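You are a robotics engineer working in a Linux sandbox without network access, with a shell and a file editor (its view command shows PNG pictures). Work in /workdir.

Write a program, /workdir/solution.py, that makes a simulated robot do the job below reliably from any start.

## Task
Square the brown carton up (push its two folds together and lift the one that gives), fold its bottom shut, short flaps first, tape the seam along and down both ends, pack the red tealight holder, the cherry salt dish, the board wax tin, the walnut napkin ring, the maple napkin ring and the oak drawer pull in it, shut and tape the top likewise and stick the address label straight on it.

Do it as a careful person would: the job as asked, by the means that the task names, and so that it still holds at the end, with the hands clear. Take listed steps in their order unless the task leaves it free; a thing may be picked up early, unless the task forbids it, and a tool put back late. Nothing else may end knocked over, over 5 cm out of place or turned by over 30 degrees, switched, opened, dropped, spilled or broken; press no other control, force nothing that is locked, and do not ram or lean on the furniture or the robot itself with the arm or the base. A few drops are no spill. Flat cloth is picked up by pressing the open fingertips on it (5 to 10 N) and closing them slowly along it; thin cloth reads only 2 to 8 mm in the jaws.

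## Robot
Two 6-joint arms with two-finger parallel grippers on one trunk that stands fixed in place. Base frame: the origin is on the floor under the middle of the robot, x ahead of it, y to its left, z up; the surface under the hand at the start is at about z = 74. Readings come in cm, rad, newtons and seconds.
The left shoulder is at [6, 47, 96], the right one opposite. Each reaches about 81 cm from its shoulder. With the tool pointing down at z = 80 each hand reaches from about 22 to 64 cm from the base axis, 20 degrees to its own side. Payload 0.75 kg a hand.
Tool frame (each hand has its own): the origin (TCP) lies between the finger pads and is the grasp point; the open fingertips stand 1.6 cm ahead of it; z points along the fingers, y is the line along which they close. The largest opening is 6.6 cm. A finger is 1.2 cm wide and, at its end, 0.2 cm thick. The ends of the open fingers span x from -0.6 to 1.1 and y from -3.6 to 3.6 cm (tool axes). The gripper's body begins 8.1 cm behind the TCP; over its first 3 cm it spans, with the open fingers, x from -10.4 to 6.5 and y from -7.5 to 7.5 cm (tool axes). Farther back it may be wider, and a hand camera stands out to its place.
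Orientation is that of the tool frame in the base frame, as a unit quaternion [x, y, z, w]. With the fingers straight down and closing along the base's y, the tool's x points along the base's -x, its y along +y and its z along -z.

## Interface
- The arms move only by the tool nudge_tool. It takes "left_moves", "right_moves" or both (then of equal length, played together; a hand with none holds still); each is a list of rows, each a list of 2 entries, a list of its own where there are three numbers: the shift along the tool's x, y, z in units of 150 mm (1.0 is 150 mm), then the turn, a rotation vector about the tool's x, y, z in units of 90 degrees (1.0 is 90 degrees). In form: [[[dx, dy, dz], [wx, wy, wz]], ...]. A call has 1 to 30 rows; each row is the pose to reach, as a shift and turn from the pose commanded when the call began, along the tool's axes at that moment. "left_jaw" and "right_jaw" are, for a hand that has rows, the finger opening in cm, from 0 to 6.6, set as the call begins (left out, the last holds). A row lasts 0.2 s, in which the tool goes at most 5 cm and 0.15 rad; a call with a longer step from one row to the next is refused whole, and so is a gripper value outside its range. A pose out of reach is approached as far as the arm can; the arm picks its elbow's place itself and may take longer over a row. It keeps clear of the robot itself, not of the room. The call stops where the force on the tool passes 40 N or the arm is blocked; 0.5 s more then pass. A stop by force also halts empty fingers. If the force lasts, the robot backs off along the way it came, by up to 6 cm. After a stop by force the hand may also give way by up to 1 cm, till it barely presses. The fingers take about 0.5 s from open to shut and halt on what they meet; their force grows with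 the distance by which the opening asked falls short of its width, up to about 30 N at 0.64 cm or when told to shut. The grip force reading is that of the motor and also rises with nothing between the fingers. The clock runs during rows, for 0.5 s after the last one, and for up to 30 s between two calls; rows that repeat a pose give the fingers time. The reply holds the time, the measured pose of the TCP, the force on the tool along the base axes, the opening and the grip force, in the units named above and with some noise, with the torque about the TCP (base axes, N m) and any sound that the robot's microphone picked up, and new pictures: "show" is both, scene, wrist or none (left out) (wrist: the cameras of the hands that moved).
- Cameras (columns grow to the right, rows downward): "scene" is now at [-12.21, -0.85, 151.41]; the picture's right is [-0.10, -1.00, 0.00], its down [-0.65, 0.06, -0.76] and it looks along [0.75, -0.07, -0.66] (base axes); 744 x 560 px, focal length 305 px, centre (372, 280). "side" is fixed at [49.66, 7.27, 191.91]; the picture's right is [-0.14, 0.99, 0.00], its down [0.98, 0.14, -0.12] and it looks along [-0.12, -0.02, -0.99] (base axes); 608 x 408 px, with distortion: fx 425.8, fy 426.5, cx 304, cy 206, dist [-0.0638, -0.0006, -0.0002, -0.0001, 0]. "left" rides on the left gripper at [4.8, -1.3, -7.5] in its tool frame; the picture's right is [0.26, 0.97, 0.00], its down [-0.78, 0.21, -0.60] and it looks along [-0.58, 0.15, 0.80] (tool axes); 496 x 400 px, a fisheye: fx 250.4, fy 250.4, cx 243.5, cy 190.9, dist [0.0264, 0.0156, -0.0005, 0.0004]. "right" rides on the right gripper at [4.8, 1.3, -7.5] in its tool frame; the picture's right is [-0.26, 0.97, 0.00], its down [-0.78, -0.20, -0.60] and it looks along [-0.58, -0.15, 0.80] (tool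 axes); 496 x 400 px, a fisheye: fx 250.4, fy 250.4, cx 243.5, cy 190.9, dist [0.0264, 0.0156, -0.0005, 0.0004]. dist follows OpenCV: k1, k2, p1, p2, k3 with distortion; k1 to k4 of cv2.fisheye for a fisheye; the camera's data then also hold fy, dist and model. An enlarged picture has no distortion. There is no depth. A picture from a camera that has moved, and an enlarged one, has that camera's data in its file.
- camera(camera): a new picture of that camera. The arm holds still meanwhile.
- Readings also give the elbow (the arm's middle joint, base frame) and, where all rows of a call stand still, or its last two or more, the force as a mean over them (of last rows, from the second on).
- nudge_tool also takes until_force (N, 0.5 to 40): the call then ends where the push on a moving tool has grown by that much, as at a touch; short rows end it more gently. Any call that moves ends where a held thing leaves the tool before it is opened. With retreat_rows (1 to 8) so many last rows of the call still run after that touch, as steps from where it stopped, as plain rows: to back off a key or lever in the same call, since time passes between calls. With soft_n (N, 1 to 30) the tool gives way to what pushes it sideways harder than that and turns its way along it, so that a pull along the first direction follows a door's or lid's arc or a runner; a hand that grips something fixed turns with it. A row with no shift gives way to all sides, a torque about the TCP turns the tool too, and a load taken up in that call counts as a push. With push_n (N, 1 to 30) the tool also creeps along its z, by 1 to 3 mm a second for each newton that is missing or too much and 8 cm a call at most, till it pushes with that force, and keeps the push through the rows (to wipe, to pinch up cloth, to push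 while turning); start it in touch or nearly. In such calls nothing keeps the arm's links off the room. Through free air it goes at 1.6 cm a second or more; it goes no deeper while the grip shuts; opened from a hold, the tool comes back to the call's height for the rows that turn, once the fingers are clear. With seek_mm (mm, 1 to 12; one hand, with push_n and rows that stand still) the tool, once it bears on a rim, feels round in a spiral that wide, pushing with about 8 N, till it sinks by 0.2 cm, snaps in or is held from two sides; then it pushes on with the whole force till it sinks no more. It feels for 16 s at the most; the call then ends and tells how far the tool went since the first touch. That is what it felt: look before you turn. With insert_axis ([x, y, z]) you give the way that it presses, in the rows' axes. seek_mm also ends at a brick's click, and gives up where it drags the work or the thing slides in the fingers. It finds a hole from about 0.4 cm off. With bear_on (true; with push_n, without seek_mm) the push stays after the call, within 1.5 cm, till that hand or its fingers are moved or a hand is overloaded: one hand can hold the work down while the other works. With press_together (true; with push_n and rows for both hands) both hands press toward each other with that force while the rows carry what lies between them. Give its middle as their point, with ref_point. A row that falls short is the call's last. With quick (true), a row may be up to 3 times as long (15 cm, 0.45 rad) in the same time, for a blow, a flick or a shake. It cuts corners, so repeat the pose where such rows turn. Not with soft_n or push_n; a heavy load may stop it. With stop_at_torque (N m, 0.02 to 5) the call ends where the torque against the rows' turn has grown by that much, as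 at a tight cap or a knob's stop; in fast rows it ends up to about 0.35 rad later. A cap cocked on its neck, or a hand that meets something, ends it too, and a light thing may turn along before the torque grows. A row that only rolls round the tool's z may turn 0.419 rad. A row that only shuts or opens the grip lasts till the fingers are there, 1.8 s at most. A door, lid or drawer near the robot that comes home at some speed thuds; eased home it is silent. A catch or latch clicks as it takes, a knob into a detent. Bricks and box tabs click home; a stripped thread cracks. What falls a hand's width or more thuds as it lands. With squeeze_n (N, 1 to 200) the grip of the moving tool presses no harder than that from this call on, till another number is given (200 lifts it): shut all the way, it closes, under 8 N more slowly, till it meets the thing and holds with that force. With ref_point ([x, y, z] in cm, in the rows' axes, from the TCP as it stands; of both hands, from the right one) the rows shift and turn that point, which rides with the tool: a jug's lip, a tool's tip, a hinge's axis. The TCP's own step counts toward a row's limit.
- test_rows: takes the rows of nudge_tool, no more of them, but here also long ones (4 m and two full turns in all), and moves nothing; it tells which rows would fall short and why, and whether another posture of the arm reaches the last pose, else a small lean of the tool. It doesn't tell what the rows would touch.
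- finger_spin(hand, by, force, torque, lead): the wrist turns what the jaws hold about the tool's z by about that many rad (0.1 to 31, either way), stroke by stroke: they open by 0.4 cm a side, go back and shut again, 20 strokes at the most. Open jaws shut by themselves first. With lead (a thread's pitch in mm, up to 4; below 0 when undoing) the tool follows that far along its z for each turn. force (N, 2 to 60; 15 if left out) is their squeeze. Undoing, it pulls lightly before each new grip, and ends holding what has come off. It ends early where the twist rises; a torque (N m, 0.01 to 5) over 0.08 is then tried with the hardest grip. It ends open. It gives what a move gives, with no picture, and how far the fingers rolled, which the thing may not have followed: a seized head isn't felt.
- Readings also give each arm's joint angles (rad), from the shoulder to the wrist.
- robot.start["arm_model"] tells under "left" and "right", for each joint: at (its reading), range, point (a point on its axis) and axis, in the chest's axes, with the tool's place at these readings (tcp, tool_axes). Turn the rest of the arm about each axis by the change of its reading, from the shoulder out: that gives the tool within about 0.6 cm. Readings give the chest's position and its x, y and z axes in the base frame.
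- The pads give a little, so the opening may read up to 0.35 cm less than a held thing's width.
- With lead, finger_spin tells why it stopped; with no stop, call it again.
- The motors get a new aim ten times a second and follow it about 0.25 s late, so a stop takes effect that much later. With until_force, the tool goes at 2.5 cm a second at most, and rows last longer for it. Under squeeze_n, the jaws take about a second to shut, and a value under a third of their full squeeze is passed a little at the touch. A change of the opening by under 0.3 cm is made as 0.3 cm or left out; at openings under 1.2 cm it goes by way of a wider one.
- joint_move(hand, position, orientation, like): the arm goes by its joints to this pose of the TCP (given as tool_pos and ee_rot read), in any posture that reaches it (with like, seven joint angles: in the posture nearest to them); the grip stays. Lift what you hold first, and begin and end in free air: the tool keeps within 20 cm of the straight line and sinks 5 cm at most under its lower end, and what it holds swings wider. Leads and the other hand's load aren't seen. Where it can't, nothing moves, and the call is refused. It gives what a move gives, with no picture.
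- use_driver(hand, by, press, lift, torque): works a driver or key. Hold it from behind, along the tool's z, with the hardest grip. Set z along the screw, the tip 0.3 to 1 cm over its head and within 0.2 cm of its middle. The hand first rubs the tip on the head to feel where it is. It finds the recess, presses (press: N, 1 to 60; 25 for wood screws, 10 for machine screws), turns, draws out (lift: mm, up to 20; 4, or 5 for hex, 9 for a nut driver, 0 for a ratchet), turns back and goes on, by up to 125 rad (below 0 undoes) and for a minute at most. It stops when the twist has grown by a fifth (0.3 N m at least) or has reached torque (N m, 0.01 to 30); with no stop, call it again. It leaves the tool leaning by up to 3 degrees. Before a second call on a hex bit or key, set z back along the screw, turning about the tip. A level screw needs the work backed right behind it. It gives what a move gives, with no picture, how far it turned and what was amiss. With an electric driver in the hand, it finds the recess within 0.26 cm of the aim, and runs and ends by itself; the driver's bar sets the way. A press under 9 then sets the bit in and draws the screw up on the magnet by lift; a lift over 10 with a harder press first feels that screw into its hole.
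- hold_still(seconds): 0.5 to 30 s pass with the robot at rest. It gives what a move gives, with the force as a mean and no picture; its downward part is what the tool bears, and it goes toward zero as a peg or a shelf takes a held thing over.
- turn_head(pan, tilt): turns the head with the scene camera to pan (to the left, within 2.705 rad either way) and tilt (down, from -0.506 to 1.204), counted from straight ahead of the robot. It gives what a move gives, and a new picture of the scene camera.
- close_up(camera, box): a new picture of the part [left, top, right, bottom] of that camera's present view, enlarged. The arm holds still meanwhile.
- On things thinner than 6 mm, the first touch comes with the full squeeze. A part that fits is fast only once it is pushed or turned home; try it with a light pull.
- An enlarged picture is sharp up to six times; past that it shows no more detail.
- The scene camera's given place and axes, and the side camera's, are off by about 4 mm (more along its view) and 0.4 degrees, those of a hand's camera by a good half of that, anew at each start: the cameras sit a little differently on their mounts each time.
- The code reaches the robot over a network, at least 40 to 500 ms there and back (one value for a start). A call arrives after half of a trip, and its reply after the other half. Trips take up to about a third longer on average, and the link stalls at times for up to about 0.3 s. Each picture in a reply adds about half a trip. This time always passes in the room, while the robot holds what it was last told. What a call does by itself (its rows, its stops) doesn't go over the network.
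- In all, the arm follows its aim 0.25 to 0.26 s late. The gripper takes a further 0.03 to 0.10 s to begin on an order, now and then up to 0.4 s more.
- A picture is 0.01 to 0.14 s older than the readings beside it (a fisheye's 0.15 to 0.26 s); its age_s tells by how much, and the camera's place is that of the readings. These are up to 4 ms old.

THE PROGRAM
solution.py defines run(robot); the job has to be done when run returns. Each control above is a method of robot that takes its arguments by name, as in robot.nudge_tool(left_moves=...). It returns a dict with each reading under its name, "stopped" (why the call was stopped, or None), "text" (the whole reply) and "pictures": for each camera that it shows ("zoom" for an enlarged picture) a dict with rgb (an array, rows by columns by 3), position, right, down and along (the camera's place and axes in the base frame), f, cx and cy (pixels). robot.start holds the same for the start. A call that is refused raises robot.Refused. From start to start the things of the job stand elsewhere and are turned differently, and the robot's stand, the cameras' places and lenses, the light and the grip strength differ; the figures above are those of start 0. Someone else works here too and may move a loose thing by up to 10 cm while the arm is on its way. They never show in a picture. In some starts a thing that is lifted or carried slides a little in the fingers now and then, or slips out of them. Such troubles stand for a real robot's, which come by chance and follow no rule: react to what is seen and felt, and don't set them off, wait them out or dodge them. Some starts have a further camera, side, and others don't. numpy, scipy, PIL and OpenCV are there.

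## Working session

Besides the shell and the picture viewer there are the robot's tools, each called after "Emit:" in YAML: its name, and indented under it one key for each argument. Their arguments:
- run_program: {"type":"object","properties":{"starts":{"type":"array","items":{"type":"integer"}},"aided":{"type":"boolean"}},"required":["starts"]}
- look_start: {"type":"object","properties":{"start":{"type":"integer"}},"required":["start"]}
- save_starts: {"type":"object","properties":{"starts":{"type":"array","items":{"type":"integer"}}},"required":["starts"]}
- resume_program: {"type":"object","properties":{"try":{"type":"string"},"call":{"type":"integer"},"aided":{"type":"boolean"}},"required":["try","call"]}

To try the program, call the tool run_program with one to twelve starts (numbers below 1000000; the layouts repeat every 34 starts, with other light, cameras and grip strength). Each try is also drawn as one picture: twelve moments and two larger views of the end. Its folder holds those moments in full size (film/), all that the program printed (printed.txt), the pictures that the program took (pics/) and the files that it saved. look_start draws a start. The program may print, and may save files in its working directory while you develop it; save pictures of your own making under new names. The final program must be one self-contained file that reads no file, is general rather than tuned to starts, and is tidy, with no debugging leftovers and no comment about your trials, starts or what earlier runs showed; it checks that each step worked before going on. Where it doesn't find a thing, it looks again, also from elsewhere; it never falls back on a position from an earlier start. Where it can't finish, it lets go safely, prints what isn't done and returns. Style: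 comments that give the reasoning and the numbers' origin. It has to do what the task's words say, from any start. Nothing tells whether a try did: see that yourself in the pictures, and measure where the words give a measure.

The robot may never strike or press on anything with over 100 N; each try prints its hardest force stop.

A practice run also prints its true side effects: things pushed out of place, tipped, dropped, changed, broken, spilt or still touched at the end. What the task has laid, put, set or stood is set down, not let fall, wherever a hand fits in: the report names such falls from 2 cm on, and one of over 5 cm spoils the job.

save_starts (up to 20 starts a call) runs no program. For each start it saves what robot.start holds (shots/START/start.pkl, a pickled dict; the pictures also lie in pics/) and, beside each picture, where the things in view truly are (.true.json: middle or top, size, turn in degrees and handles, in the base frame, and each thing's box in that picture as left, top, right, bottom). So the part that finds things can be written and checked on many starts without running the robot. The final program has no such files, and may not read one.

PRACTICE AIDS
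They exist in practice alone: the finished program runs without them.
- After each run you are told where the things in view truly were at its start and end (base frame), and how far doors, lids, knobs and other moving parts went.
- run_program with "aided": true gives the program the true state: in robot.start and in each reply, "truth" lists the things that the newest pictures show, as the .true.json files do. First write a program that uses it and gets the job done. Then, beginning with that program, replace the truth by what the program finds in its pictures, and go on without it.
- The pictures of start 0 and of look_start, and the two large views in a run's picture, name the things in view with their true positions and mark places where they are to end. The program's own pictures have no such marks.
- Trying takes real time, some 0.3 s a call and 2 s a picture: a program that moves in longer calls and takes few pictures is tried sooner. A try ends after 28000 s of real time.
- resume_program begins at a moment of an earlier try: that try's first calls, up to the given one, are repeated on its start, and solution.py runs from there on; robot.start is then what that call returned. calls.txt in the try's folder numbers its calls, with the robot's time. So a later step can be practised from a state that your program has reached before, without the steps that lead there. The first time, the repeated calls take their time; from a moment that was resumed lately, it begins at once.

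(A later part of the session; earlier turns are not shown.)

```bash
cd /workdir; ls; ls dev dev/p; wc -l dev/p/*.py; cat dev/LL; ls -d */ | head -50
```

```text
dev
pics
runs
shots
solution.py
start0
dev:
L
LL
base.py
c1.py
c2.py
c3.py
c4.py
c5.py
c6.py
e1.py
e10.py
e11.py
e12.py
e13.py
e14.py
e15.py
e16.py
e17.py
e18.py
e19.py
e2.py
e20.py
e21.py
e22.py
e23.py
e24.py
e25.py
e26.py
e27.py
e3.py
e4.py
e5.py
e6.py
e7.py
e8.py
e9.py
fit.py
fitcal.py
fitcal2.py
fitfr.py
fronts
g1.py
gen.py
lay2.py
layouts.py
lib2.py
lib3.py
lib4.py
lib5.py
lib6.py
lib7.py
mk.sh
mock.py
mock2.py
mock3.py
mock4.py
p
p_078
plotlay.py
u2.py
util.py

dev/p:
a_core.py
b_sight.py
c_things.py
d_bench.py
dev.py
e_square.py
f_turn.py
g_fold.py
h_tape.py
i_pack.py
j_label.py
k_job.py
mk
x1.py
x2.py
x3.py
x4.py
   421 dev/p/a_core.py
   165 dev/p/b_sight.py
   385 dev/p/c_things.py
   276 dev/p/d_bench.py
   161 dev/p/dev.py
   251 dev/p/e_square.py
   139 dev/p/f_turn.py
   135 dev/p/g_fold.py
   284 dev/p/h_tape.py
   128 dev/p/i_pack.py
   106 dev/p/j_label.py
    12 dev/p/k_job.py
    25 dev/p/x1.py
     1 dev/p/x2.py
    29 dev/p/x3.py
    52 dev/p/x4.py
  2570 total
#!/bin/bash
# logs of all starts of run(s) $1 ; $2 = grep pattern
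cd /workdir; for d in $(ls -d runs/$1_* | sort -V); do echo "#### $d"; grep -E "${2:-.}" $d/log.txt | cut -c1-${3:-200}; done
dev/
pics/
runs/
shots/
start0/
```

```bash
cd /workdir/dev/p; cat a_core.py
```

```text
"""Makes up a folding carton with two arms: square, shut, tape, pack, shut, tape, label.

Lengths are in cm, forces in N, and angles in degrees unless a name says otherwise. A pose is
(position, rotation matrix) of a TCP in the base frame. A third entry, where there is one, is the
force that the work is expected to put on the tool there.
"""
import itertools
from contextlib import suppress

import cv2
import numpy as np
from scipy import ndimage
from scipy.optimize import least_squares
from scipy.spatial.transform import Rotation

X, Y, Z = np.eye(3)
NONE = np.zeros(3)
rad, deg = np.radians, np.degrees
TABLE = 74.0  # height of the work top, from the task's words; the fingertips check it by touch
DECK_FRONT, DECK_TOP = 18.0, 83.0  # the robot's own deck, on which the arms stand


class Trouble(Exception):
    """A step did not come out as it should."""


class Halted(Trouble):
    """The robot cut a move short, or would have had to."""


# ---------------------------------------------------------------------------------------------
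# Geometry
# ---------------------------------------------------------------------------------------------

def vec(*values):
    return np.array(values, float)


def unit(v):
    return np.asarray(v, float) / np.linalg.norm(v)


def spin(rotation_vector):
    return Rotation.from_rotvec(rotation_vector).as_matrix()


def spin_of(R):
    return Rotation.from_matrix(R).as_rotvec()


def turn(axis, angle):
    return spin(unit(axis) * rad(angle))


def heading(angle):
    """The level unit vector at this angle from the base's x."""
    return vec(np.cos(rad(angle)), np.sin(rad(angle)), 0)


def azimuth(v):
    return float(deg(np.arctan2(v[1], v[0])))


def level(v):
    return vec(v[0], v[1], 0)


def left_of(v):
    return vec(-v[1], v[0], 0)


def wrap(angle, period=360):
    return (angle + period / 2) % period - period / 2


def frame_zx(z, x):
    """Tool axes with the fingers along z and the tool's x as near to x as may be."""
    z = unit(z)
    x = unit(x - z * (x @ z))
    return np.column_stack([x, np.cross(z, x), z])


def frame_zy(z, y):
    return frame_zx(z, np.cross(y, z))


def leaning(*leans):
    """Direction of fingers that point down while the wrist leans by (way, angle) pairs."""
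    return -unit(Z + sum(np.tan(rad(angle)) * way for way, angle in leans))


DOWN = frame_zy(-Z, Y)
TIP = vec(0, 0, 1.6)  # the fingertips in the tool frame


def tip_at(point, R, force=NONE):
    """The pose that puts the fingertips at a point."""
    return point - R @ TIP, R, force


# ---------------------------------------------------------------------------------------------
# The arms
# ---------------------------------------------------------------------------------------------

def about_y(a):
    return np.array([[np.cos(a), 0, np.sin(a)], [0, 1, 0], [-np.sin(a), 0, np.cos(a)]])


def about_z(a):
    return np.array([[np.cos(a), -np.sin(a), 0], [np.sin(a), np.cos(a), 0], [0, 0, 1]])


class Arm:
    """Kinematics of one arm, how it gives under load, and what it was last told.

    Joint angles are in rad, without the third entry of the readings, which never moves. "Read"
    poses are those of the robot's interface, "true" ones have the calibration applied.
    """

    # Links and joint ranges as in robot.start["arm_model"]; the upper arm is cranked by BEND.
    UPPER, FORE, HAND, BEND = 30.59, 30.0, 20.0, 0.1974
    REACH = 60.0  # from the shoulder to the wrist, with the elbow still bent by 16 degrees
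    LOW = vec(-3.054, -1.815, 0.035, -3.054, -1.8326, -3.054)
    HIGH = vec(3.054, 1.2217, 3.107, 3.054, 2.199, 3.054)
    # The servos of this arm type: give per N m, dead band of their friction and standing bias.
    # Friction grows by 0.55 of the give that the weight causes. The last joint's give includes
    # that of the fingers.
    GIVE = rad([0.5, 0.14, 0.14, 1.0, 0.4, 4.0])
    DEAD = rad([0.1, 0.23, 0.2, 0.18, 0.22, 0.17])
    BIAS = rad([0, 0.2, -0.14, 0, 0, -0.1])

    def __init__(self, name, side):
        self.name, self.side = name, side
        self.shoulder = vec(6, 47 * side, 96)
        self.calibrate(np.zeros(11))
        self.load = []        # (force, point in the tool frame) of what the hand carries
        self.push_at = TIP    # where the expected force of a pose acts
        self.aim = None       # true pose aimed at, with its expected force
        self.sent = None      # read pose last commanded: the rows of the next call start from it
        self.q = None         # joint angles of the aim
        self.slack = np.zeros(6)  # -1..1: on which side of its dead band each joint stands

    def calibrate(self, errors):
        """Takes six joint zero errors, the base's shift and the base's tilt about x and y."""
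        self.errors = errors
        self.zero, self.shift = errors[:6], errors[6:9]
        self.tilt = spin(vec(errors[9], errors[10], 0))

    def chain(self, q):
        """Read TCP, tool axes, elbow, wrist and the joints' axes at these angles."""
        waist = about_z(-self.side * q[0])
        elbow = self.shoulder + waist @ about_y(q[1] + self.BEND)[:, 2] * self.UPPER
        fore = waist @ about_y(q[1] + q[2])
        wrist = elbow + fore[:, 2] * self.FORE
        rolled = fore @ about_z(-self.side * q[3])
        R = rolled @ about_y(q[4]) @ about_z(-self.side * q[5])
        axes = [-self.side * Z, waist[:, 1], waist[:, 1], -self.side * fore[:, 2], rolled[:, 1],
                -self.side * R[:, 2]]
        return wrist + R[:, 2] * self.HAND, R, elbow, wrist, axes

    def true_pose(self, q):
        p, R = self.chain(q + self.zero)[:2]
        return self.shoulder + self.shift + self.tilt @ (p - self.shoulder), self.tilt @ R

    def postures(self, p, R):
        """The joint angles within range that give a true pose: the wrist flipped or not."""
        R = self.tilt.T @ R
        w = self.tilt.T @ (p - self.shift - self.shoulder) - R[:, 2] * self.HAND
        cosine = (w @ w - self.UPPER ** 2 - self.FORE ** 2) / (2 * self.UPPER * self.FORE)
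        if abs(cosine) > 1:
            return []
        bend = np.arccos(cosine)
        lean = np.arctan2(np.hypot(w[0], w[1]), w[2]) - np.arctan2(
            self.FORE * np.sin(bend), self.UPPER + self.FORE * cosine)
        waist = np.arctan2(w[1], w[0])
        M = (about_z(waist) @ about_y(lean + bend)).T @ R
        found = []
        for s in (1, -1):
            q = vec(-self.side * waist, lean - self.BEND, bend + self.BEND,
                    -self.side * np.arctan2(s * M[1, 2], s * M[0, 2]),
                    s * np.arccos(np.clip(M[2, 2], -1, 1)),
                    -self.side * np.arctan2(s * M[2, 1], -s * M[2, 0]))
            q = wrap(q - self.zero, 2 * np.pi)
            if np.all(q >= self.LOW) and np.all(q <= self.HIGH):
                found.append(q)
        return found

    def posture(self, p, R, like=None, bend=0):
        """Of those, the one with the wrist bent as asked (see ease), else the nearest to some angles."""
        like = self.q if like is None else like
        found = self.postures(p, R)
        if not found:
            raise Halted(f"the {self.name} hand can't reach {np.round(p)}")
        return min(found, key=lambda q: (q[4] * bend < 0, np.abs(q - like).sum()))

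    def within_reach(self, pose):
        """The pose, leant toward the shoulder about its point of work if the wrist is too far out."""
        p, R = pose[:2]
        pivot = p + R @ self.push_at
        wrist, shoulder = p - R[:, 2] * self.HAND - pivot, self.shoulder + self.shift - pivot
        a, b = np.linalg.norm(wrist), np.linalg.norm(shoulder)
        angles = np.arccos(np.clip([wrist @ shoulder / (a * b),
                                    (a * a + b * b - self.REACH ** 2) / (2 * a * b)], -1, 1))
        if angles[0] <= angles[1]:
            return pose
        lean = turn(np.cross(wrist, shoulder), min(deg(angles[0] - angles[1]), 20))
        return (pivot + lean @ (p - pivot), lean @ R) + tuple(pose[2:])

    def ease(self, *poses, bend=1):
        """Degrees from the nearest joint stop, or from a straight elbow or wrist, along poses.

        The wrist is bent down, or up with a bend of -1.
        """
        way = []
        for pose in poses:
            found = [q for q in self.postures(*pose[:2]) if q[4] * bend > 0]
            if not found or (way and np.abs(found[0] - way[-1]).max() > 1.5):  # a wrist would flip
                return -90
            way += found
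        q = np.array(way)
        return deg(min((q - self.LOW).min(), (self.HIGH - q).min(), q[:, 2].min() - self.BEND,
                       np.abs(q[:, 4]).min() - 0.1))

    def torques(self, q, force=NONE):
        """Joint torques in N m: from the weights (link masses in kg), and from a force."""
        p, R, elbow, wrist, axes = self.chain(q)
        hubs = [self.shoulder, self.shoulder, elbow, wrist, wrist, wrist]
        links = [(0.8, 0.3 * self.shoulder + 0.7 * elbow, 1), (0.75, (elbow + wrist) / 2, 2),
                 (0.12, wrist + 3 * R[:, 2], 4), (0.75, wrist + R @ vec(-1, 0, 10), 5)]
        weights = [(-9.81 * mass * Z, at, last) for mass, at, last in links]
        weights += [(weight, p + R @ at, 5) for weight, at in self.load]

        def total(forces):
            F, at, last = (np.array(column) for column in zip(*forces))
            moments = np.cross(at[None] - np.array(hubs)[:, None], F[None])
            borne = last[None] >= np.arange(6)[:, None]
            return np.einsum('jki,ji,jk->j', moments, np.array(axes), borne) / 100

        return total(weights), total([(force, p + R @ self.push_at, 5)])

    def command_for(self, q, force=NONE):
        """The angles to ask for, so that the soft joints come to rest at q."""
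        weight, push = self.torques(q, force)
        friction = self.DEAD + 0.55 * np.abs(weight) * self.GIVE
        return q - (weight + push) * self.GIVE - self.BIAS + self.slack * friction


class Body:
    """The robot, moved in true coordinates and with the give of its joints allowed for."""

    ROW_SHIFT, ROW_TURN, ROWS = 4.9, 0.148, 30  # just inside the limits of nudge_tool

    def __init__(self, robot):
        self.robot = robot
        self.reading = self.start = robot.start
        self.left, self.right = Arm('left', 1), Arm('right', -1)
        self.arms = (self.left, self.right)
        self.heard = []
        for arm in self.arms:
            arm.q = self.angles(arm)
            arm.aim = self.pose(arm) + (NONE,)
            arm.sent = arm.chain(arm.q)[:2]

    def call(self, control, **arguments):
        try:
            reply = getattr(self.robot, control)(**arguments)
        except self.robot.Refused as refusal:
            raise Halted(f'{control} was refused: {refusal}') from refusal
        if 'left_tool_pos' in reply:
            self.reading = reply
        for line in reply['text'].splitlines():
            if line.startswith('heard'):
                self.heard += [word.strip() for word in line[6:].split(',')]
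        return reply

    def angles(self, arm):
        return np.delete(np.array(self.reading[arm.name + '_joint angles'], float), 2)

    def joints(self, arm):
        """The angles, and what the finer reading of the position adds to them."""
        q = self.angles(arm)
        return q, np.array(self.reading[arm.name + '_tool_pos']) - arm.chain(q)[0]

    def pose(self, arm):
        """True pose now."""
        q, fine = self.joints(arm)
        p, R = arm.true_pose(q)
        return p + fine, R

    def tip(self, arm):
        p, R = self.pose(arm)
        return p + R @ TIP

    def lag(self, arm):
        """How far the hand stands from its aim: what it touches shows in this."""
        return self.pose(arm)[0] - arm.aim[0]

    def opening(self, arm):
        return self.reading[arm.name + '_gripper_width']

    def wait(self, seconds):
        self.call('hold_still', seconds=seconds)

    def swing(self, arm, pose, bend=1):
        """A move by the joints, which may also change the wrist's bend (see Arm.ease).

        Its goal is absolute, so it also resets the bookkeeping.
        """
        self.swing_to(arm, arm.posture(*arm.within_reach(pose)[:2], bend=bend))

    def swing_to(self, arm, q, splits=2):
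        """The robot refuses a swing that strays far from the straight line; its halves stray less."""
        now = self.angles(arm)
        arm.slack = 0.7 * np.clip((q - now) / rad(2), -1, 1)
        asked = arm.command_for(q)
        p, R = arm.chain(asked)[:2]
        try:
            reply = self.call('joint_move', hand=arm.name, position=p.tolist(),
                              orientation=Rotation.from_matrix(R).as_quat().tolist(),
                              like=np.insert(asked, 2, 0).tolist())
        except Halted:
            if not splits:
                raise
            half = (now + q) / 2
            half[4] = np.copysign(max(abs(half[4]), 0.25), half[4])  # not with a straight wrist
            for goal in (half, q):
                self.swing_to(arm, goal, splits - 1)
            return
        arm.q, arm.aim, arm.sent = q, arm.true_pose(q) + (NONE,), (p, R)
        if reply['stopped']:
            self.halt(reply['stopped'])

    @staticmethod
    def arc(arm, pose):
        """Poses on the way to one, evenly spaced in the joints: no wrist flip can lie between."""
        change = arm.posture(*arm.within_reach(pose)[:2], bend=arm.q[4]) - arm.q
        count = int(np.abs(change).max() / 0.11) + 1
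        return [arm.true_pose(arm.q + change * i / count) for i in range(1, count + 1)]

    def move(self, left=None, right=None, step=4.0, twist=0.12, hold=0, **options):
        """Takes one hand or both through poses, at most step cm and twist rad to a row."""
        ways = {arm: [way] if isinstance(way, tuple) else list(way)
                for arm, way in zip(self.arms, (left, right)) if way is not None}
        rows = self.plan(ways, step, twist)
        rows += rows[-1:] * hold
        for first in range(0, len(rows), self.ROWS):
            batch = rows[first:first + self.ROWS]
            for arm in ways:
                p0, R0 = arm.sent
                options[arm.name + '_moves'] = [
                    [(R0.T @ (p - p0) / 15).tolist(), (spin_of(R0.T @ R) / (np.pi / 2)).tolist()]
                    for p, R in (row[arm][0] for row in batch)]
            reply = self.call('nudge_tool', **options)
            for arm in ways:
                arm.sent, arm.aim, arm.q, arm.slack = batch[-1][arm]
            if reply['stopped']:
                self.halt(reply['stopped'])
            if 'out of reach' in reply['text']:
                self.halt('a hand fell short of its way')

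    def plan(self, ways, step, twist):
        """Rows as {arm: (read pose to ask for, aim, its angles, slack)}."""
        def between(a, b, share):
            pose = (a[0] + (b[0] - a[0]) * share, a[1] @ spin(spin_of(a[1].T @ b[1]) * share))
            return pose + tuple(f + (g - f) * share for f, g in zip(a[2:], b[2:]))

        def parts(pairs, shift, angle):
            need = [1e-6]
            for a, b in pairs:
                need += [np.linalg.norm(b[0] - a[0]) / shift,
                         np.linalg.norm(spin_of(a[1].T @ b[1])) / angle]
                # The softest way to push gives 1 cm for about 4 N.
                need += [np.linalg.norm(g - f) / 4 / shift for f, g in zip(a[2:], b[2:])]
            return int(np.ceil(max(need) - 1e-7))

        last = {arm: (arm.sent, arm.aim, arm.q, arm.slack) for arm in ways}
        before = {arm: arm.slack for arm in ways}
        rows = []
        try:
            for index in range(max(map(len, ways.values()))):
                legs = {}
                for arm, way in ways.items():
                    goal = way[min(index, len(way) - 1)]
                    legs[arm] = (last[arm][1], (tuple(goal) + (NONE,))[:3])
                count = parts(legs.values(), step, twist)
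                for i in range(1, count + 1):
                    new = {}
                    for arm, (a, b) in legs.items():
                        aim, was = arm.within_reach(between(a, b, i / count)), last[arm][2]
                        q = arm.posture(*aim[:2], like=was)
                        if np.abs(q - was).max() > 0.9:
                            raise Halted(f'the {arm.name} wrist would flip near {np.round(aim[0])}')
                        # A joint crosses its dead band once it has turned back by about 0.1 deg.
                        arm.slack = np.clip(arm.slack + (q - was) / rad(0.08), -1, 1)
                        new[arm] = (arm.chain(arm.command_for(q, aim[2]))[:2], aim, q, arm.slack)
                    fine = parts([(last[arm][0], new[arm][0]) for arm in ways],
                                 self.ROW_SHIFT, self.ROW_TURN)
                    rows += [{arm: (between(last[arm][0], new[arm][0], j / fine),) + new[arm][1:]
                              for arm in ways} for j in range(1, fine + 1)]
                    last = new
        finally:
            for arm in ways:
                arm.slack = before[arm]
        return rows

    def shift(self, arm, by, **options):
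        self.move(**{arm.name: (arm.aim[0] + by, arm.aim[1])}, **options)

    def go(self, arm, way, **options):
        self.move(**{arm.name: way}, **options)

    def jaws(self, arm, width, rows=4, **options):
        self.move(**{arm.name: arm.aim, arm.name + '_jaw': width}, hold=rows - 1, **options)

    def halt(self, reason):
        """After a stop the robot's aims are no longer ours: start afresh from where it stands."""
        for arm in self.arms:
            arm.q = self.angles(arm)
            arm.aim = self.pose(arm) + (NONE,)
            arm.sent = arm.chain(arm.q)[:2]
        raise Halted(reason)
```

```bash
cd /workdir/dev/p; cat b_sight.py c_things.py
```

```text
# ---------------------------------------------------------------------------------------------
# Pictures
# ---------------------------------------------------------------------------------------------

class View:
    """A picture without distortion, and the camera that took it."""

    def __init__(self, picture, mount=np.zeros(6)):
        self.rgb = np.asarray(picture['rgb'], np.float32)
        self.size = vec(*self.rgb.shape[1::-1])
        self.f, self.centre = picture['f'], vec(picture['cx'], picture['cy'])
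        self.given = vec(*picture['position']), np.array(
            [picture['right'], picture['down'], picture['along']], float)
        self.tinted = None
        self.remount(mount)

    def remount(self, mount):
        """Corrects the camera by a shift and a rotation vector in its own axes."""
        position, axes = self.given
        self.position, self.axes = position + mount[:3] @ axes, spin(mount[3:]).T @ axes

    def carried(self, read, true):
        """Moves the camera along with a hand, from that hand's read pose to its true one."""
        R = true[1] @ read[1].T
        self.position, self.axes = true[0] + R @ (self.position - read[0]), self.axes @ R.T
        return self

    def project(self, points):
        local = (np.asarray(points, float) - self.position) @ self.axes.T
        return self.centre + self.f * local[..., :2] / local[..., 2:]

    def rays(self, pixels):
        flat = (np.asarray(pixels, float) - self.centre) / self.f
        return flat @ self.axes[:2] + self.axes[2]

    def onto(self, pixels, z):
        """Where these pixels lie if they show something at that height."""
        rays = self.rays(pixels)
        return self.position + rays * (z - self.position[2]) / rays[..., 2:]

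    def scale(self, point):
        """Pixels to the cm at a point."""
        return self.f / ((point - self.position) @ self.axes[2])

    def tints(self):
        """Each pixel's tint (see Thing). Most of a picture of the work top is wood or card."""
        if self.tinted is None:
            tone = np.log(blurred(self.rgb, 1.0) + 10)
            tone = np.dstack([tone[..., 0] - tone[..., 1], tone[..., 2] - tone[..., 1], tone[..., 1]])
            wooden = (tone[..., 0] > 0.03) & (tone[..., 0] < 0.3) & (tone[..., 1] < -0.12)
            self.tinted = tone - np.median(tone[wooden] if wooden.any() else tone[0], axis=0)
        return self.tinted

    def shows(self, pixels, margin=2):
        return np.all((pixels >= margin) & (pixels <= self.size - 1 - margin), axis=-1)


def sample(image, pixels):
    """The image's values at any array of (column, row)."""
    pixels = np.asarray(pixels, np.float32)
    flat = pixels.reshape(-1, 2)
    padded = np.resize(flat, (len(flat) // 512 + 1, 512, 2))  # remap wants a modest 2-D map
    values = cv2.remap(image, padded, None, cv2.INTER_LINEAR, borderMode=cv2.BORDER_REPLICATE)
    return values.reshape(-1, *image.shape[2:])[:len(flat)].reshape(
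        pixels.shape[:-1] + image.shape[2:])


def blurred(image, sigma):
    return cv2.GaussianBlur(image, (0, 0), sigma)


def peaks(strength, steps):
    """For each row: the step of its highest value, refined by a parabola, and that value."""
    rows = np.arange(len(strength))
    best = np.argmax(strength[:, 1:-1], axis=1) + 1
    a, b, c = (strength[rows, best + i] for i in (-1, 0, 1))
    share = np.clip((a - c) / np.minimum(2 * (a - 2 * b + c), -1e-9), -0.5, 0.5)
    return steps[best] + share * (steps[1] - steps[0]), np.where((b >= a) & (b >= c), b, 0)


# ---------------------------------------------------------------------------------------------
# Calibration: the open fingertips, seen by the scene camera, tie the arms and the camera together
# ---------------------------------------------------------------------------------------------

# The last 3 cm of the open finger on the tool's +y side, as measured in enlarged pictures: four
# corners at the tip, then four farther back. The other finger is its mirror image.
FINGER = np.array([[x, y, z] for z, xs, ys in ((1.6, (-0.16, 0.84), (3.3, 3.44)),
                                               (-1.4, (-1.26, 1.45), (3.61, 4.78)))
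                   for x in xs for y in ys])


def finger_outline(view, pose, corners):
    """Points on a finger's outline as weights of its corners, and the outward normals there."""
    pixels = view.project(pose[0] + corners @ pose[1].T)
    hull = cv2.convexHull(pixels.astype(np.float32), returnPoints=False).ravel()
    weights, normals = [], []
    for a, b in zip(hull, np.roll(hull, -1)):
        along = pixels[b] - pixels[a]
        length = np.linalg.norm(along)
        if min(a, b) < 4 and length > 1:  # between two rear corners the finger goes on
            count = int(length / 6) + 1
            for share in (np.arange(count) + 0.5) / count:
                weights.append(np.eye(8)[a] * (1 - share) + np.eye(8)[b] * share)
                normals.append(vec(along[1], -along[0]) / length)
    return np.array(weights), np.array(normals)


class FingerShot:
    """One picture of an open hand, with the joint angles at which it was taken."""

    def __init__(self, view, arm, q, fine):
        self.view, self.arm, self.q, self.fine = view, arm, q, fine
        # The fingers are nearly black. In the logarithm their edges look alike in any light.
        self.bright = blurred(view.rgb.max(axis=2), 0.8)
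        self.tone = np.log(self.bright + 15)
        self.marks = None  # outline points in the tool frame, their normals, where they were seen

    def pose(self):
        p, R = self.arm.true_pose(self.q)
        return p + self.fine, R

    def outlines(self):
        p, R = self.pose()
        for corners in (FINGER, FINGER * vec(1, -1, 1)):
            weights, normals = finger_outline(self.view, (p, R), corners)
            points = weights @ corners
            yield points, normals, self.view.project(p + points @ R.T)

    def search(self, reach):
        """Slides each finger's outline over the picture, up to reach cm, to its best fit."""
        tone = blurred(self.tone, 2.5)
        slope = np.dstack(np.gradient(tone)[::-1])
        span = np.arange(-1, 1, 2 / 70) * reach * self.view.scale(self.pose()[0])
        shifts = np.stack(np.meshgrid(span, span), -1).reshape(-1, 1, 2)
        marks = []
        for points, normals, pixels in self.outlines():
            rise = np.einsum('sij,ij->si', sample(slope, pixels + shifts), normals)
            fit = np.clip(rise / 0.07, -1, 1).mean(axis=1)
            if fit.max() > 0.55:
                marks.append((points, normals, pixels + shifts[np.argmax(fit)]))
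        self.marks = [np.concatenate(column) for column in zip(*marks)]

    def snap(self, reach):
        """Looks for the step from dark to light within reach pixels of each outline point."""
        points, normals, pixels = (np.concatenate(column) for column in zip(*self.outlines()))
        steps = np.arange(-reach - 1, reach + 1.1, 0.5)
        across = pixels[:, None] + steps[:, None] * normals[:, None]
        offset, _ = peaks(np.gradient(sample(self.bright, across), axis=1), steps)
        seen = pixels + offset[:, None] * normals
        inside, outside = (sample(self.tone, seen + k * normals) for k in (-2.5, 2.5))
        good = (outside - inside > 0.35) & (np.abs(offset) < reach) & self.view.shows(seen, 4)
        self.marks = [points[good], normals[good], seen[good]]

    def forget_picture(self):
        self.view.rgb = self.bright = self.tone = None

    def misses(self):
        """How far each mark lies off the outline, in pixels."""
        if not self.marks:
            return np.zeros(0)
        points, normals, seen = self.marks
        p, R = self.pose()
        return np.sum((self.view.project(p + points @ R.T) - seen) * normals, axis=1)


# ---------------------------------------------------------------------------------------------
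# Finding things by their edges
# ---------------------------------------------------------------------------------------------

class Edges:
    """How well strokes in space agree with the edges in a picture.

    A stroke is a pair of points close together on an edge of a thing. Each pixel holds its edge's
    direction as (cos, sin) of twice the angle, so the lighter side doesn't matter. Its length
    levels off toward 1 above the contrast of wood grain, so one strong edge outweighs nothing.
    """

    GRAIN = 0.002  # squared step of the log colour from pixel to pixel that counts half

    def __init__(self, view):
        self.view = view
        down, right = np.gradient(blurred(np.log(view.rgb + 10), 1.0), axis=(0, 1))
        field = np.dstack([(right ** 2 - down ** 2).sum(axis=2), 2 * (right * down).sum(axis=2)])
        field /= np.linalg.norm(field, axis=2, keepdims=True) + self.GRAIN
        field[[0, -1]] = field[:, [0, -1]] = 0
        self.fields = {0: field}

    def agreement(self, strokes, blur=0):
        """From -1 to 1 for each stroke; blur, in pixels, lets near misses count."""
        if blur not in self.fields:
            self.fields[blur] = blurred(self.fields[0], blur)
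        ends = self.view.project(strokes)
        u, v = np.moveaxis(ends[..., 1, :] - ends[..., 0, :], -1, 0)
        found = sample(self.fields[blur], ends.mean(axis=-2))
        return (found[..., 0] * (v * v - u * u) - found[..., 1] * 2 * u * v) / (u * u + v * v + 1e-9)

    def sweep(self, strokes, shifts, blur):
        """The mean agreement of the strokes at each of many level shifts."""
        middles, ends = strokes.mean(axis=1), self.view.project(strokes)
        u, v = (ends[:, 1] - ends[:, 0]).T
        wanted = np.column_stack([v * v - u * u, -2 * u * v]) / (u * u + v * v + 1e-9)[:, None]
        self.agreement(strokes, blur)
        found = sample(self.fields[blur], self.view.project(middles + shifts[:, None]))
        return np.einsum('sij,ij->s', found, wanted) / len(strokes)


def level_grid(reach_x, reach_y, step):
    xs, ys = (np.arange(-int(r / step), int(r / step) + 1) * step for r in (reach_x, reach_y))
    return np.array([(x, y, 0) for x in xs for y in ys])


def climb(merit, start, steps, rounds=4):
    """Pattern search: tries each value a step up and down, and halves the steps when none helps."""
    best, steps = np.array(start, float), np.array(steps, float)
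    top = merit(best)
    for _ in range(rounds):
        for _ in range(12):
            before = top
            for change in np.diag(steps)[steps > 0]:
                for trial in (best + change, best - change):
                    value = merit(trial)
                    if value > top:
                        best, top = trial, value
                        break
            if top == before:
                break
        steps /= 2
    return best, top


def line(a, b, spacing=1.5):
    """Strokes along a straight edge."""
    a, b = np.asarray(a, float), np.asarray(b, float)
    count = max(1, round(np.linalg.norm(b - a) / spacing))
    shares = (np.arange(count)[:, None] + vec(0.4, 0.6)) / count
    return a + shares[..., None] * (b - a)


def circle(centre, radius, first=0, last=360, count=20):
    """Strokes along a level circle, or the part of it between two headings."""
    angles = rad(first + (last - first) * (np.arange(count)[:, None] + vec(0.4, 0.6)) / count)
    return centre + radius * np.stack([np.cos(angles), np.sin(angles), 0 * angles], -1)


def placed(points, x, y, yaw):
    """Points of a thing's own frame, with that frame set on the table."""
    return points @ about_z(rad(yaw)).T + vec(x, y, TABLE)


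# ---------------------------------------------------------------------------------------------
# The carton
# ---------------------------------------------------------------------------------------------

# The carton's make: inner length and width, the walls' height, the flaps' reach, the card's
# thickness. The short flaps' creases lie one card lower, so that they fold in under the long ones.
LENGTH, WIDTH, HEIGHT, FLAP, CARD = 22.0, 16.0, 10.1, 8.1, 0.35
LONG, SHORT = [0, 2], [1, 3]  # walls and their flaps, counted round the tube


class Carton:
    """The carton's place and shape.

    Its state is x, y, yaw, the angle between a long and a short wall, and how far each flap is
    folded in: four at the tube's upper or far end, then four at its lower or near end. It either
    lies on a long wall, or stands with its tube's middle at a height over the table.
    """

    def __init__(self, state, height=None):
        self.state, self.height = np.array(state, float), height
        self.fit = 0.0
        x, y, self.yaw, self.corner = self.state[:4]
        self.flaps = self.state[4:8]
        self.e = heading(self.yaw)  # along the long walls
        self.n = left_of(self.e)
        if height is None:
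            self.centre = vec(x, y, TABLE + CARD + WIDTH / 2 * np.sin(rad(self.corner)))
            self.axes = np.array([self.e, Z, self.n])
        else:
            self.centre = vec(x, y, TABLE + height)
            self.axes = np.array([self.e, self.n, Z])
        self.top = self.centre + (HEIGHT + CARD) / 2 * Z  # of a standing carton's shut flaps

    def changed(self, entries, values):
        state = self.state.copy()
        state[entries] = values
        return Carton(state, self.height)

    def variants(self):
        """What the carton may look like after a step that broke off."""
        if self.height is None:
            return [self.changed(3, corner) for corner in (2, 25, 50, 70, 90)]
        return [self.changed([4, 5, 6, 7], flaps * 2)
                for flaps in ([-45, 0], [0, 0], [-30, 88], [0, 88], [52, 88], [90, 90])]

    def creases(self):
        """The tube's four inner corners, halfway along it."""
        long, short = LENGTH / 2 * X, WIDTH / 2 * heading(self.corner)
        corners = np.array([-long - short, long - short, long + short, short - long])
        return self.centre + corners @ self.axes

    def panels(self):
        """Corners of the four walls and the eight flaps, in the middle of the card."""
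        first = self.creases()
        along = np.roll(first, -1, axis=0) - first
        way = along / np.linalg.norm(along, axis=1, keepdims=True)
        tube = self.axes[2]
        out = np.cross(way, tube) * np.linalg.det(self.axes)
        first = first + out * CARD / 2
        half = HEIGHT / 2 - CARD * vec(0, 1, 0, 1)[:, None]
        quads = [np.stack([first - half * tube, first + along - half * tube,
                           first + along + half * tube, first + half * tube], 1)]
        for end, angles in ((1, self.state[4:8]), (-1, self.state[8:])):
            angles = rad(angles)[:, None]
            reach = FLAP * (end * tube * np.cos(angles) - out * np.sin(angles))
            a = first + end * half * tube + 0.3 * way  # flaps are cut 0.3 narrower on each side
            b = a + along - 0.6 * way
            quads.append(np.stack([a, b, b + reach, a + reach], 1))
        return np.concatenate(quads)

    def distance(self, points):
        """From each of the points to the nearest card."""
        quads = self.panels()
        offsets = points[..., None, :] - quads[:, 0]
        for side in (quads[:, 1] - quads[:, 0], quads[:, 3] - quads[:, 0]):
            share = np.sum(offsets * side, axis=-1) / np.sum(side * side, axis=-1)
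            offsets = offsets - np.clip(share, 0, 1)[..., None] * side
        return np.linalg.norm(offsets, axis=-1).min(axis=-1) - CARD / 2

    def tracing(self, camera):
        """The edges that a camera sees: each stroke's weights of the corners, and its panel."""
        quads = self.panels()
        weights = []
        for index, quad in enumerate(quads):
            if index < 4:
                sides = [1] if index % 2 or self.corner > 15 else []
            else:
                sides = [1, 2, 3] + [0] * int(abs(self.state[index]) > 15)
            for side in sides:
                a, b = 4 * index + side, 4 * index + (side + 1) % 4
                length = np.linalg.norm(quad[side] - quad[(side + 1) % 4])
                weights.append(line(np.eye(48)[a], np.eye(48)[b], 1.5 * np.sqrt(2) / length))
        weights = np.concatenate(weights)
        points = weights.mean(axis=1) @ quads.reshape(-1, 3)
        rays = camera - points
        rays /= np.linalg.norm(rays, axis=1, keepdims=True)
        seen = points[:, 0] + rays[:, 0] * (DECK_TOP - points[:, 2]) / rays[:, 2] > DECK_FRONT
        for quad in quads:
            basis = np.linalg.inv([quad[1] - quad[0], quad[3] - quad[0],
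                                   unit(np.cross(quad[1] - quad[0], quad[3] - quad[0]))])
            local, slope = (points - quad[0]) @ basis, rays @ basis
            distance = -local[:, 2] / (slope[:, 2] + 1e-12)
            hit = local[:, :2] + slope[:, :2] * distance[:, None]
            seen &= ~((distance > 0.25) & np.all((hit > 0) & (hit < 1), axis=1))
        weights = weights[seen]
        return weights, np.argmax(weights[:, 0], axis=1) // 4

    def strokes(self, weights):
        return weights @ self.panels().reshape(-1, 3)

    def flap_fit(self, edges, flap, angle):
        """How well an upper flap would fit the picture at an angle; a few strokes prove little."""
        carton = self.changed(4 + flap, angle)
        weights, panels = carton.tracing(edges.view.position)
        strokes = carton.strokes(weights[panels == 4 + flap])
        return edges.agreement(strokes, 1).sum() / (len(strokes) + 6) if len(strokes) else 0.0

    def refined(self, edges, entries, steps):
        """The same carton with some entries of its state fitted to a picture."""
        carton = self
        for blur, share in ((3, 1), (1, 0.3)):
            weights = carton.tracing(edges.view.position)[0]

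            def merit(values):
                return edges.agreement(self.changed(entries, values).strokes(weights), blur).mean()

            values, _ = climb(merit, carton.state[entries], np.multiply(steps, share), 3)
            carton = self.changed(entries, values)
        carton.fit = edges.agreement(carton.strokes(weights)).mean()
        return carton

    def located(self, edges, reach, turns):
        """The same carton, looked for within reach (x, y) of its place and at these turns."""
        shifts = level_grid(*reach, 1.0)
        blur = round(0.45 * edges.view.scale(self.centre))
        leads = []
        for by in turns:
            turned = self.changed(2, self.yaw + by)
            strokes = turned.strokes(turned.tracing(edges.view.position)[0])
            scores = edges.sweep(strokes[::2], shifts, blur)
            x, y = self.state[:2] + shifts[np.argmax(scores), :2]
            leads.append((scores.max(), x, y, turned.yaw))
        found = [self.changed([0, 1, 2], lead[1:]).refined(edges, [0, 1, 2], [0.5, 0.5, 1.5])
                 for lead in sorted(leads)[-4:]]
        return max(found, key=lambda carton: carton.fit)


FLAT = [2] + [0] * 8  # the shape of the carton as it comes


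# ---------------------------------------------------------------------------------------------
# The other things
# ---------------------------------------------------------------------------------------------

def block(low, high):
    return np.array(list(itertools.product(*zip(low, high))), float)


def lathed(*profile):
    """Points on a turned shape given as (radius, height) pairs."""
    return np.concatenate([circle(z * Z, r, count=24).mean(axis=1) for r, z in profile])


def rectangle(x0, x1, y0, y1, z):
    corners = [(x0, y0, z), (x1, y0, z), (x1, y1, z), (x0, y1, z)]
    return np.concatenate([line(a, b, 1.0) for a, b in zip(corners, corners[1:] + corners[:1])])


def silhouette(view, points):
    """Strokes round the outline of a convex thing."""
    hull = cv2.convexHull(view.project(points).astype(np.float32), returnPoints=False).ravel()
    return np.concatenate([line(points[a], points[b], 0.8) for a, b in zip(hull, np.roll(hull, -1))])


class Thing:
    """A rigid thing on the table, known by its outline, some marks on it and its tint.

    All points are in the thing's own frame, with z from its foot. A tint is the log of the
    colour less that of the table's wood, as (red - green, blue - green, green).
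    """

    def __init__(self, name, solid, marks, spots, tint, bulk, period=0, foot=0.0):
        self.name, self.solid, self.marks = name, solid, marks
        self.spots, self.tint = np.array(spots, float), vec(*tint)
        self.bulk = bulk      # rounded boxes that contain it: x from, to, y from, to, rounding, top
        self.period = period  # the turn after which it looks the same; 0 if it is round
        self.foot = foot      # height of what it stands on, over the table
        self.place = None     # x, y, yaw where it was last seen

    def at(self, points, place=None):
        place = self.place if place is None else place
        return placed(np.asarray(points, float), *place) + self.foot * Z

    def own(self, points, place):
        return (points - self.at(NONE, place)) @ about_z(rad(place[2]))

    def points(self, place=None):
        marks = self.marks.reshape(-1, 3)
        return self.at(marks if self.solid is None else np.concatenate([self.solid, marks]), place)

    def distance(self, points):
        """From each of the points to the thing."""
        own = self.own(points, self.place)
        gaps = []
        for x0, x1, y0, y1, rounding, top in self.bulk:
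            aside = np.linalg.norm(own[..., :2] - np.clip(own[..., :2], (x0, y0), (x1, y1)), axis=-1)
            aside, above = aside - rounding, own[..., 2] - top
            gaps.append(np.where((aside > 0) & (above > 0), np.hypot(aside, above),
                                 np.maximum(aside, above)))
        return np.min(gaps, axis=0)

    def strokes(self, view, place):
        marks = self.at(self.marks, place)
        if self.solid is None:
            return marks
        return np.concatenate([silhouette(view, self.at(self.solid, place)), marks])

    def likeness(self, view, points):
        """How well the tint fits, from 0 to 1. Light and shade count less than hue."""
        off = (sample(view.tints(), view.project(points)) - self.tint) / vec(0.11, 0.11, 0.45)
        return np.exp(-0.5 * np.sum(off ** 2, axis=-1)).mean(axis=-1)

    def find(self, edges, near, reach):
        """Its best place within reach (x, y) of a point, and its merit there, from 0 to 1."""
        view, shifts = edges.view, level_grid(*reach, 0.7)
        blur = round(0.3 * view.scale(vec(*near[:2], TABLE)))
        leads = []
        for yaw in np.arange(0, self.period, 5) if self.period else [0]:
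            place = (*near[:2], yaw)
            likeness = self.likeness(view, self.at(self.spots, place) + shifts[:, None])
            likely = np.argsort(likeness)[-300:]
            scores = edges.sweep(self.strokes(view, place), shifts[likely], blur) * likeness[likely]
            leads += [(scores[i], *(near[:2] + shifts[likely[i], :2]), yaw)
                      for i in np.argsort(scores)[-3:]]
        found = [self.traced(edges, lead[1:]) for lead in sorted(leads)[-3:]]
        return max(((place, fit * np.sqrt(self.likeness(view, self.at(self.spots, place))))
                    for place, fit in found), key=lambda pair: pair[1])

    def traced(self, edges, place, stages=((3, 0.4), (1, 0.1))):
        """The nearby place that suits the edges best, by stages of (blur, step), and its fit."""
        for blur, step in stages:
            own = self.own(self.strokes(edges.view, place), place)
            place, _ = climb(lambda at: edges.agreement(self.at(own, at), blur).mean(), place,
                             [step, step, 5 * step * bool(self.period)], 3)
        return place, edges.agreement(self.at(own, place)).mean()


BOARD = 1.2  # the goods wait on a board this thick


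def ring_of_spots(radius, z):
    return circle(z * Z, radius, count=10).mean(axis=1)


def good(name, profile, mark, spot, tint):
    """A round ware, from its profile and the radii of a circle and of its tint on its top."""
    radius, top = max(r for r, _ in profile), profile[-1][1]
    marks = circle(top * Z, mark) if mark else np.zeros((0, 2, 3))
    return Thing(name, lathed(*profile), marks, ring_of_spots(spot, top), tint,
                 [(0, 0, 0, 0, radius, top)], foot=BOARD)


# Sizes and tints are those of the wares, the gun and the label as the scene camera shows them.
def make_goods():
    """In the task's order."""
    barrel = [(2.1, 0), (2.44, 1), (2.44, 2), (2.1, 3)]
    return [
        Thing('red tealight holder', block((-2.6, -2.6, 0), (2.6, 2.6, 3.4)), circle(3.4 * Z, 2),
              ring_of_spots(2.3, 3.4), (0.4, 0.19, -0.58), [(-2.6, 2.6, -2.6, 2.6, 0, 3.4)], 90, BOARD),
        good('cherry salt dish', [(2.1, 0), (2.77, 0.75), (2.77, 3)], 2.33, 2.55, (0.19, -0.02, -0.16)),
        good('board wax tin', [(2.6, 0), (2.7, 2.3)], 2.3, 1.8, (-0.4, 0.1, -0.3)),
        good('walnut napkin ring', barrel, 1.68, 1.85, (-0.01, 0.17, -0.48)),
        good('maple napkin ring', barrel, 1.68, 1.85, (-0.11, 0.15, 0.24)),
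        good('oak drawer pull', [(2.08, 2.9), (1.3, 3.5)], None, 1.0, (0, 0, -0.09))]


def make_board():
    spots = [(x, y, BOARD) for x in (-8.2, 0, 8.2) for y in (-12.2, -4.4, 4.4, 12.2)]
    return Thing('board of goods', None, rectangle(-9, 9, -13, 13, BOARD), spots,
                 (-0.28, 0.2, -0.35), [(-9, 9, -13, 13, 0, BOARD)], 180)


def make_gun():
    """The tape gun on its side: origin under the roll's hub, x from the handle to the roller."""
    marks = np.concatenate([circle(5.3 * Z, 3.75), circle(5.3 * Z, 5.4),
                            circle(vec(10.6, -6, 5.4), 1.22, count=10)])
    spots = list(ring_of_spots(2.5, 5.3)) + [(x, -2.6, 4.5) for x in range(-17, -7, 2)]
    bulk = [(0, 0, 0, 0, 5.4, 5.8), (5, 10, -6, -2, 2, 5.8), (-18, -5, -2.6, -2.6, 1.2, 4.7),
            (-7, -4, -2, 2, 0, 0.5)]
    return Thing('tape gun', block((-18.85, -3.6, 1.7), (-6.2, -1.6, 4.5)), marks, spots,
                 (0.79, 0.2, -0.8), bulk, 360)


def make_label():
    """The label in its feeder: origin under the label's middle, its free end toward -x."""
    marks = np.concatenate([rectangle(-5, 5, -3.5, 3.5, 7.5), rectangle(-2.6, 9.15, -5.9, 5.9, 7.3)[12:36]])
    spots = [(x, y, 7.5) for x in (-4.5, -1, 1.5, 4.5) for y in (-3.1, 3.1)]
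    return Thing('address label', None, marks, spots, (-0.17, 0.26, 0.56),
                 [(-5, 9.3, -6, 6, 0, 7.6)], 360)
```

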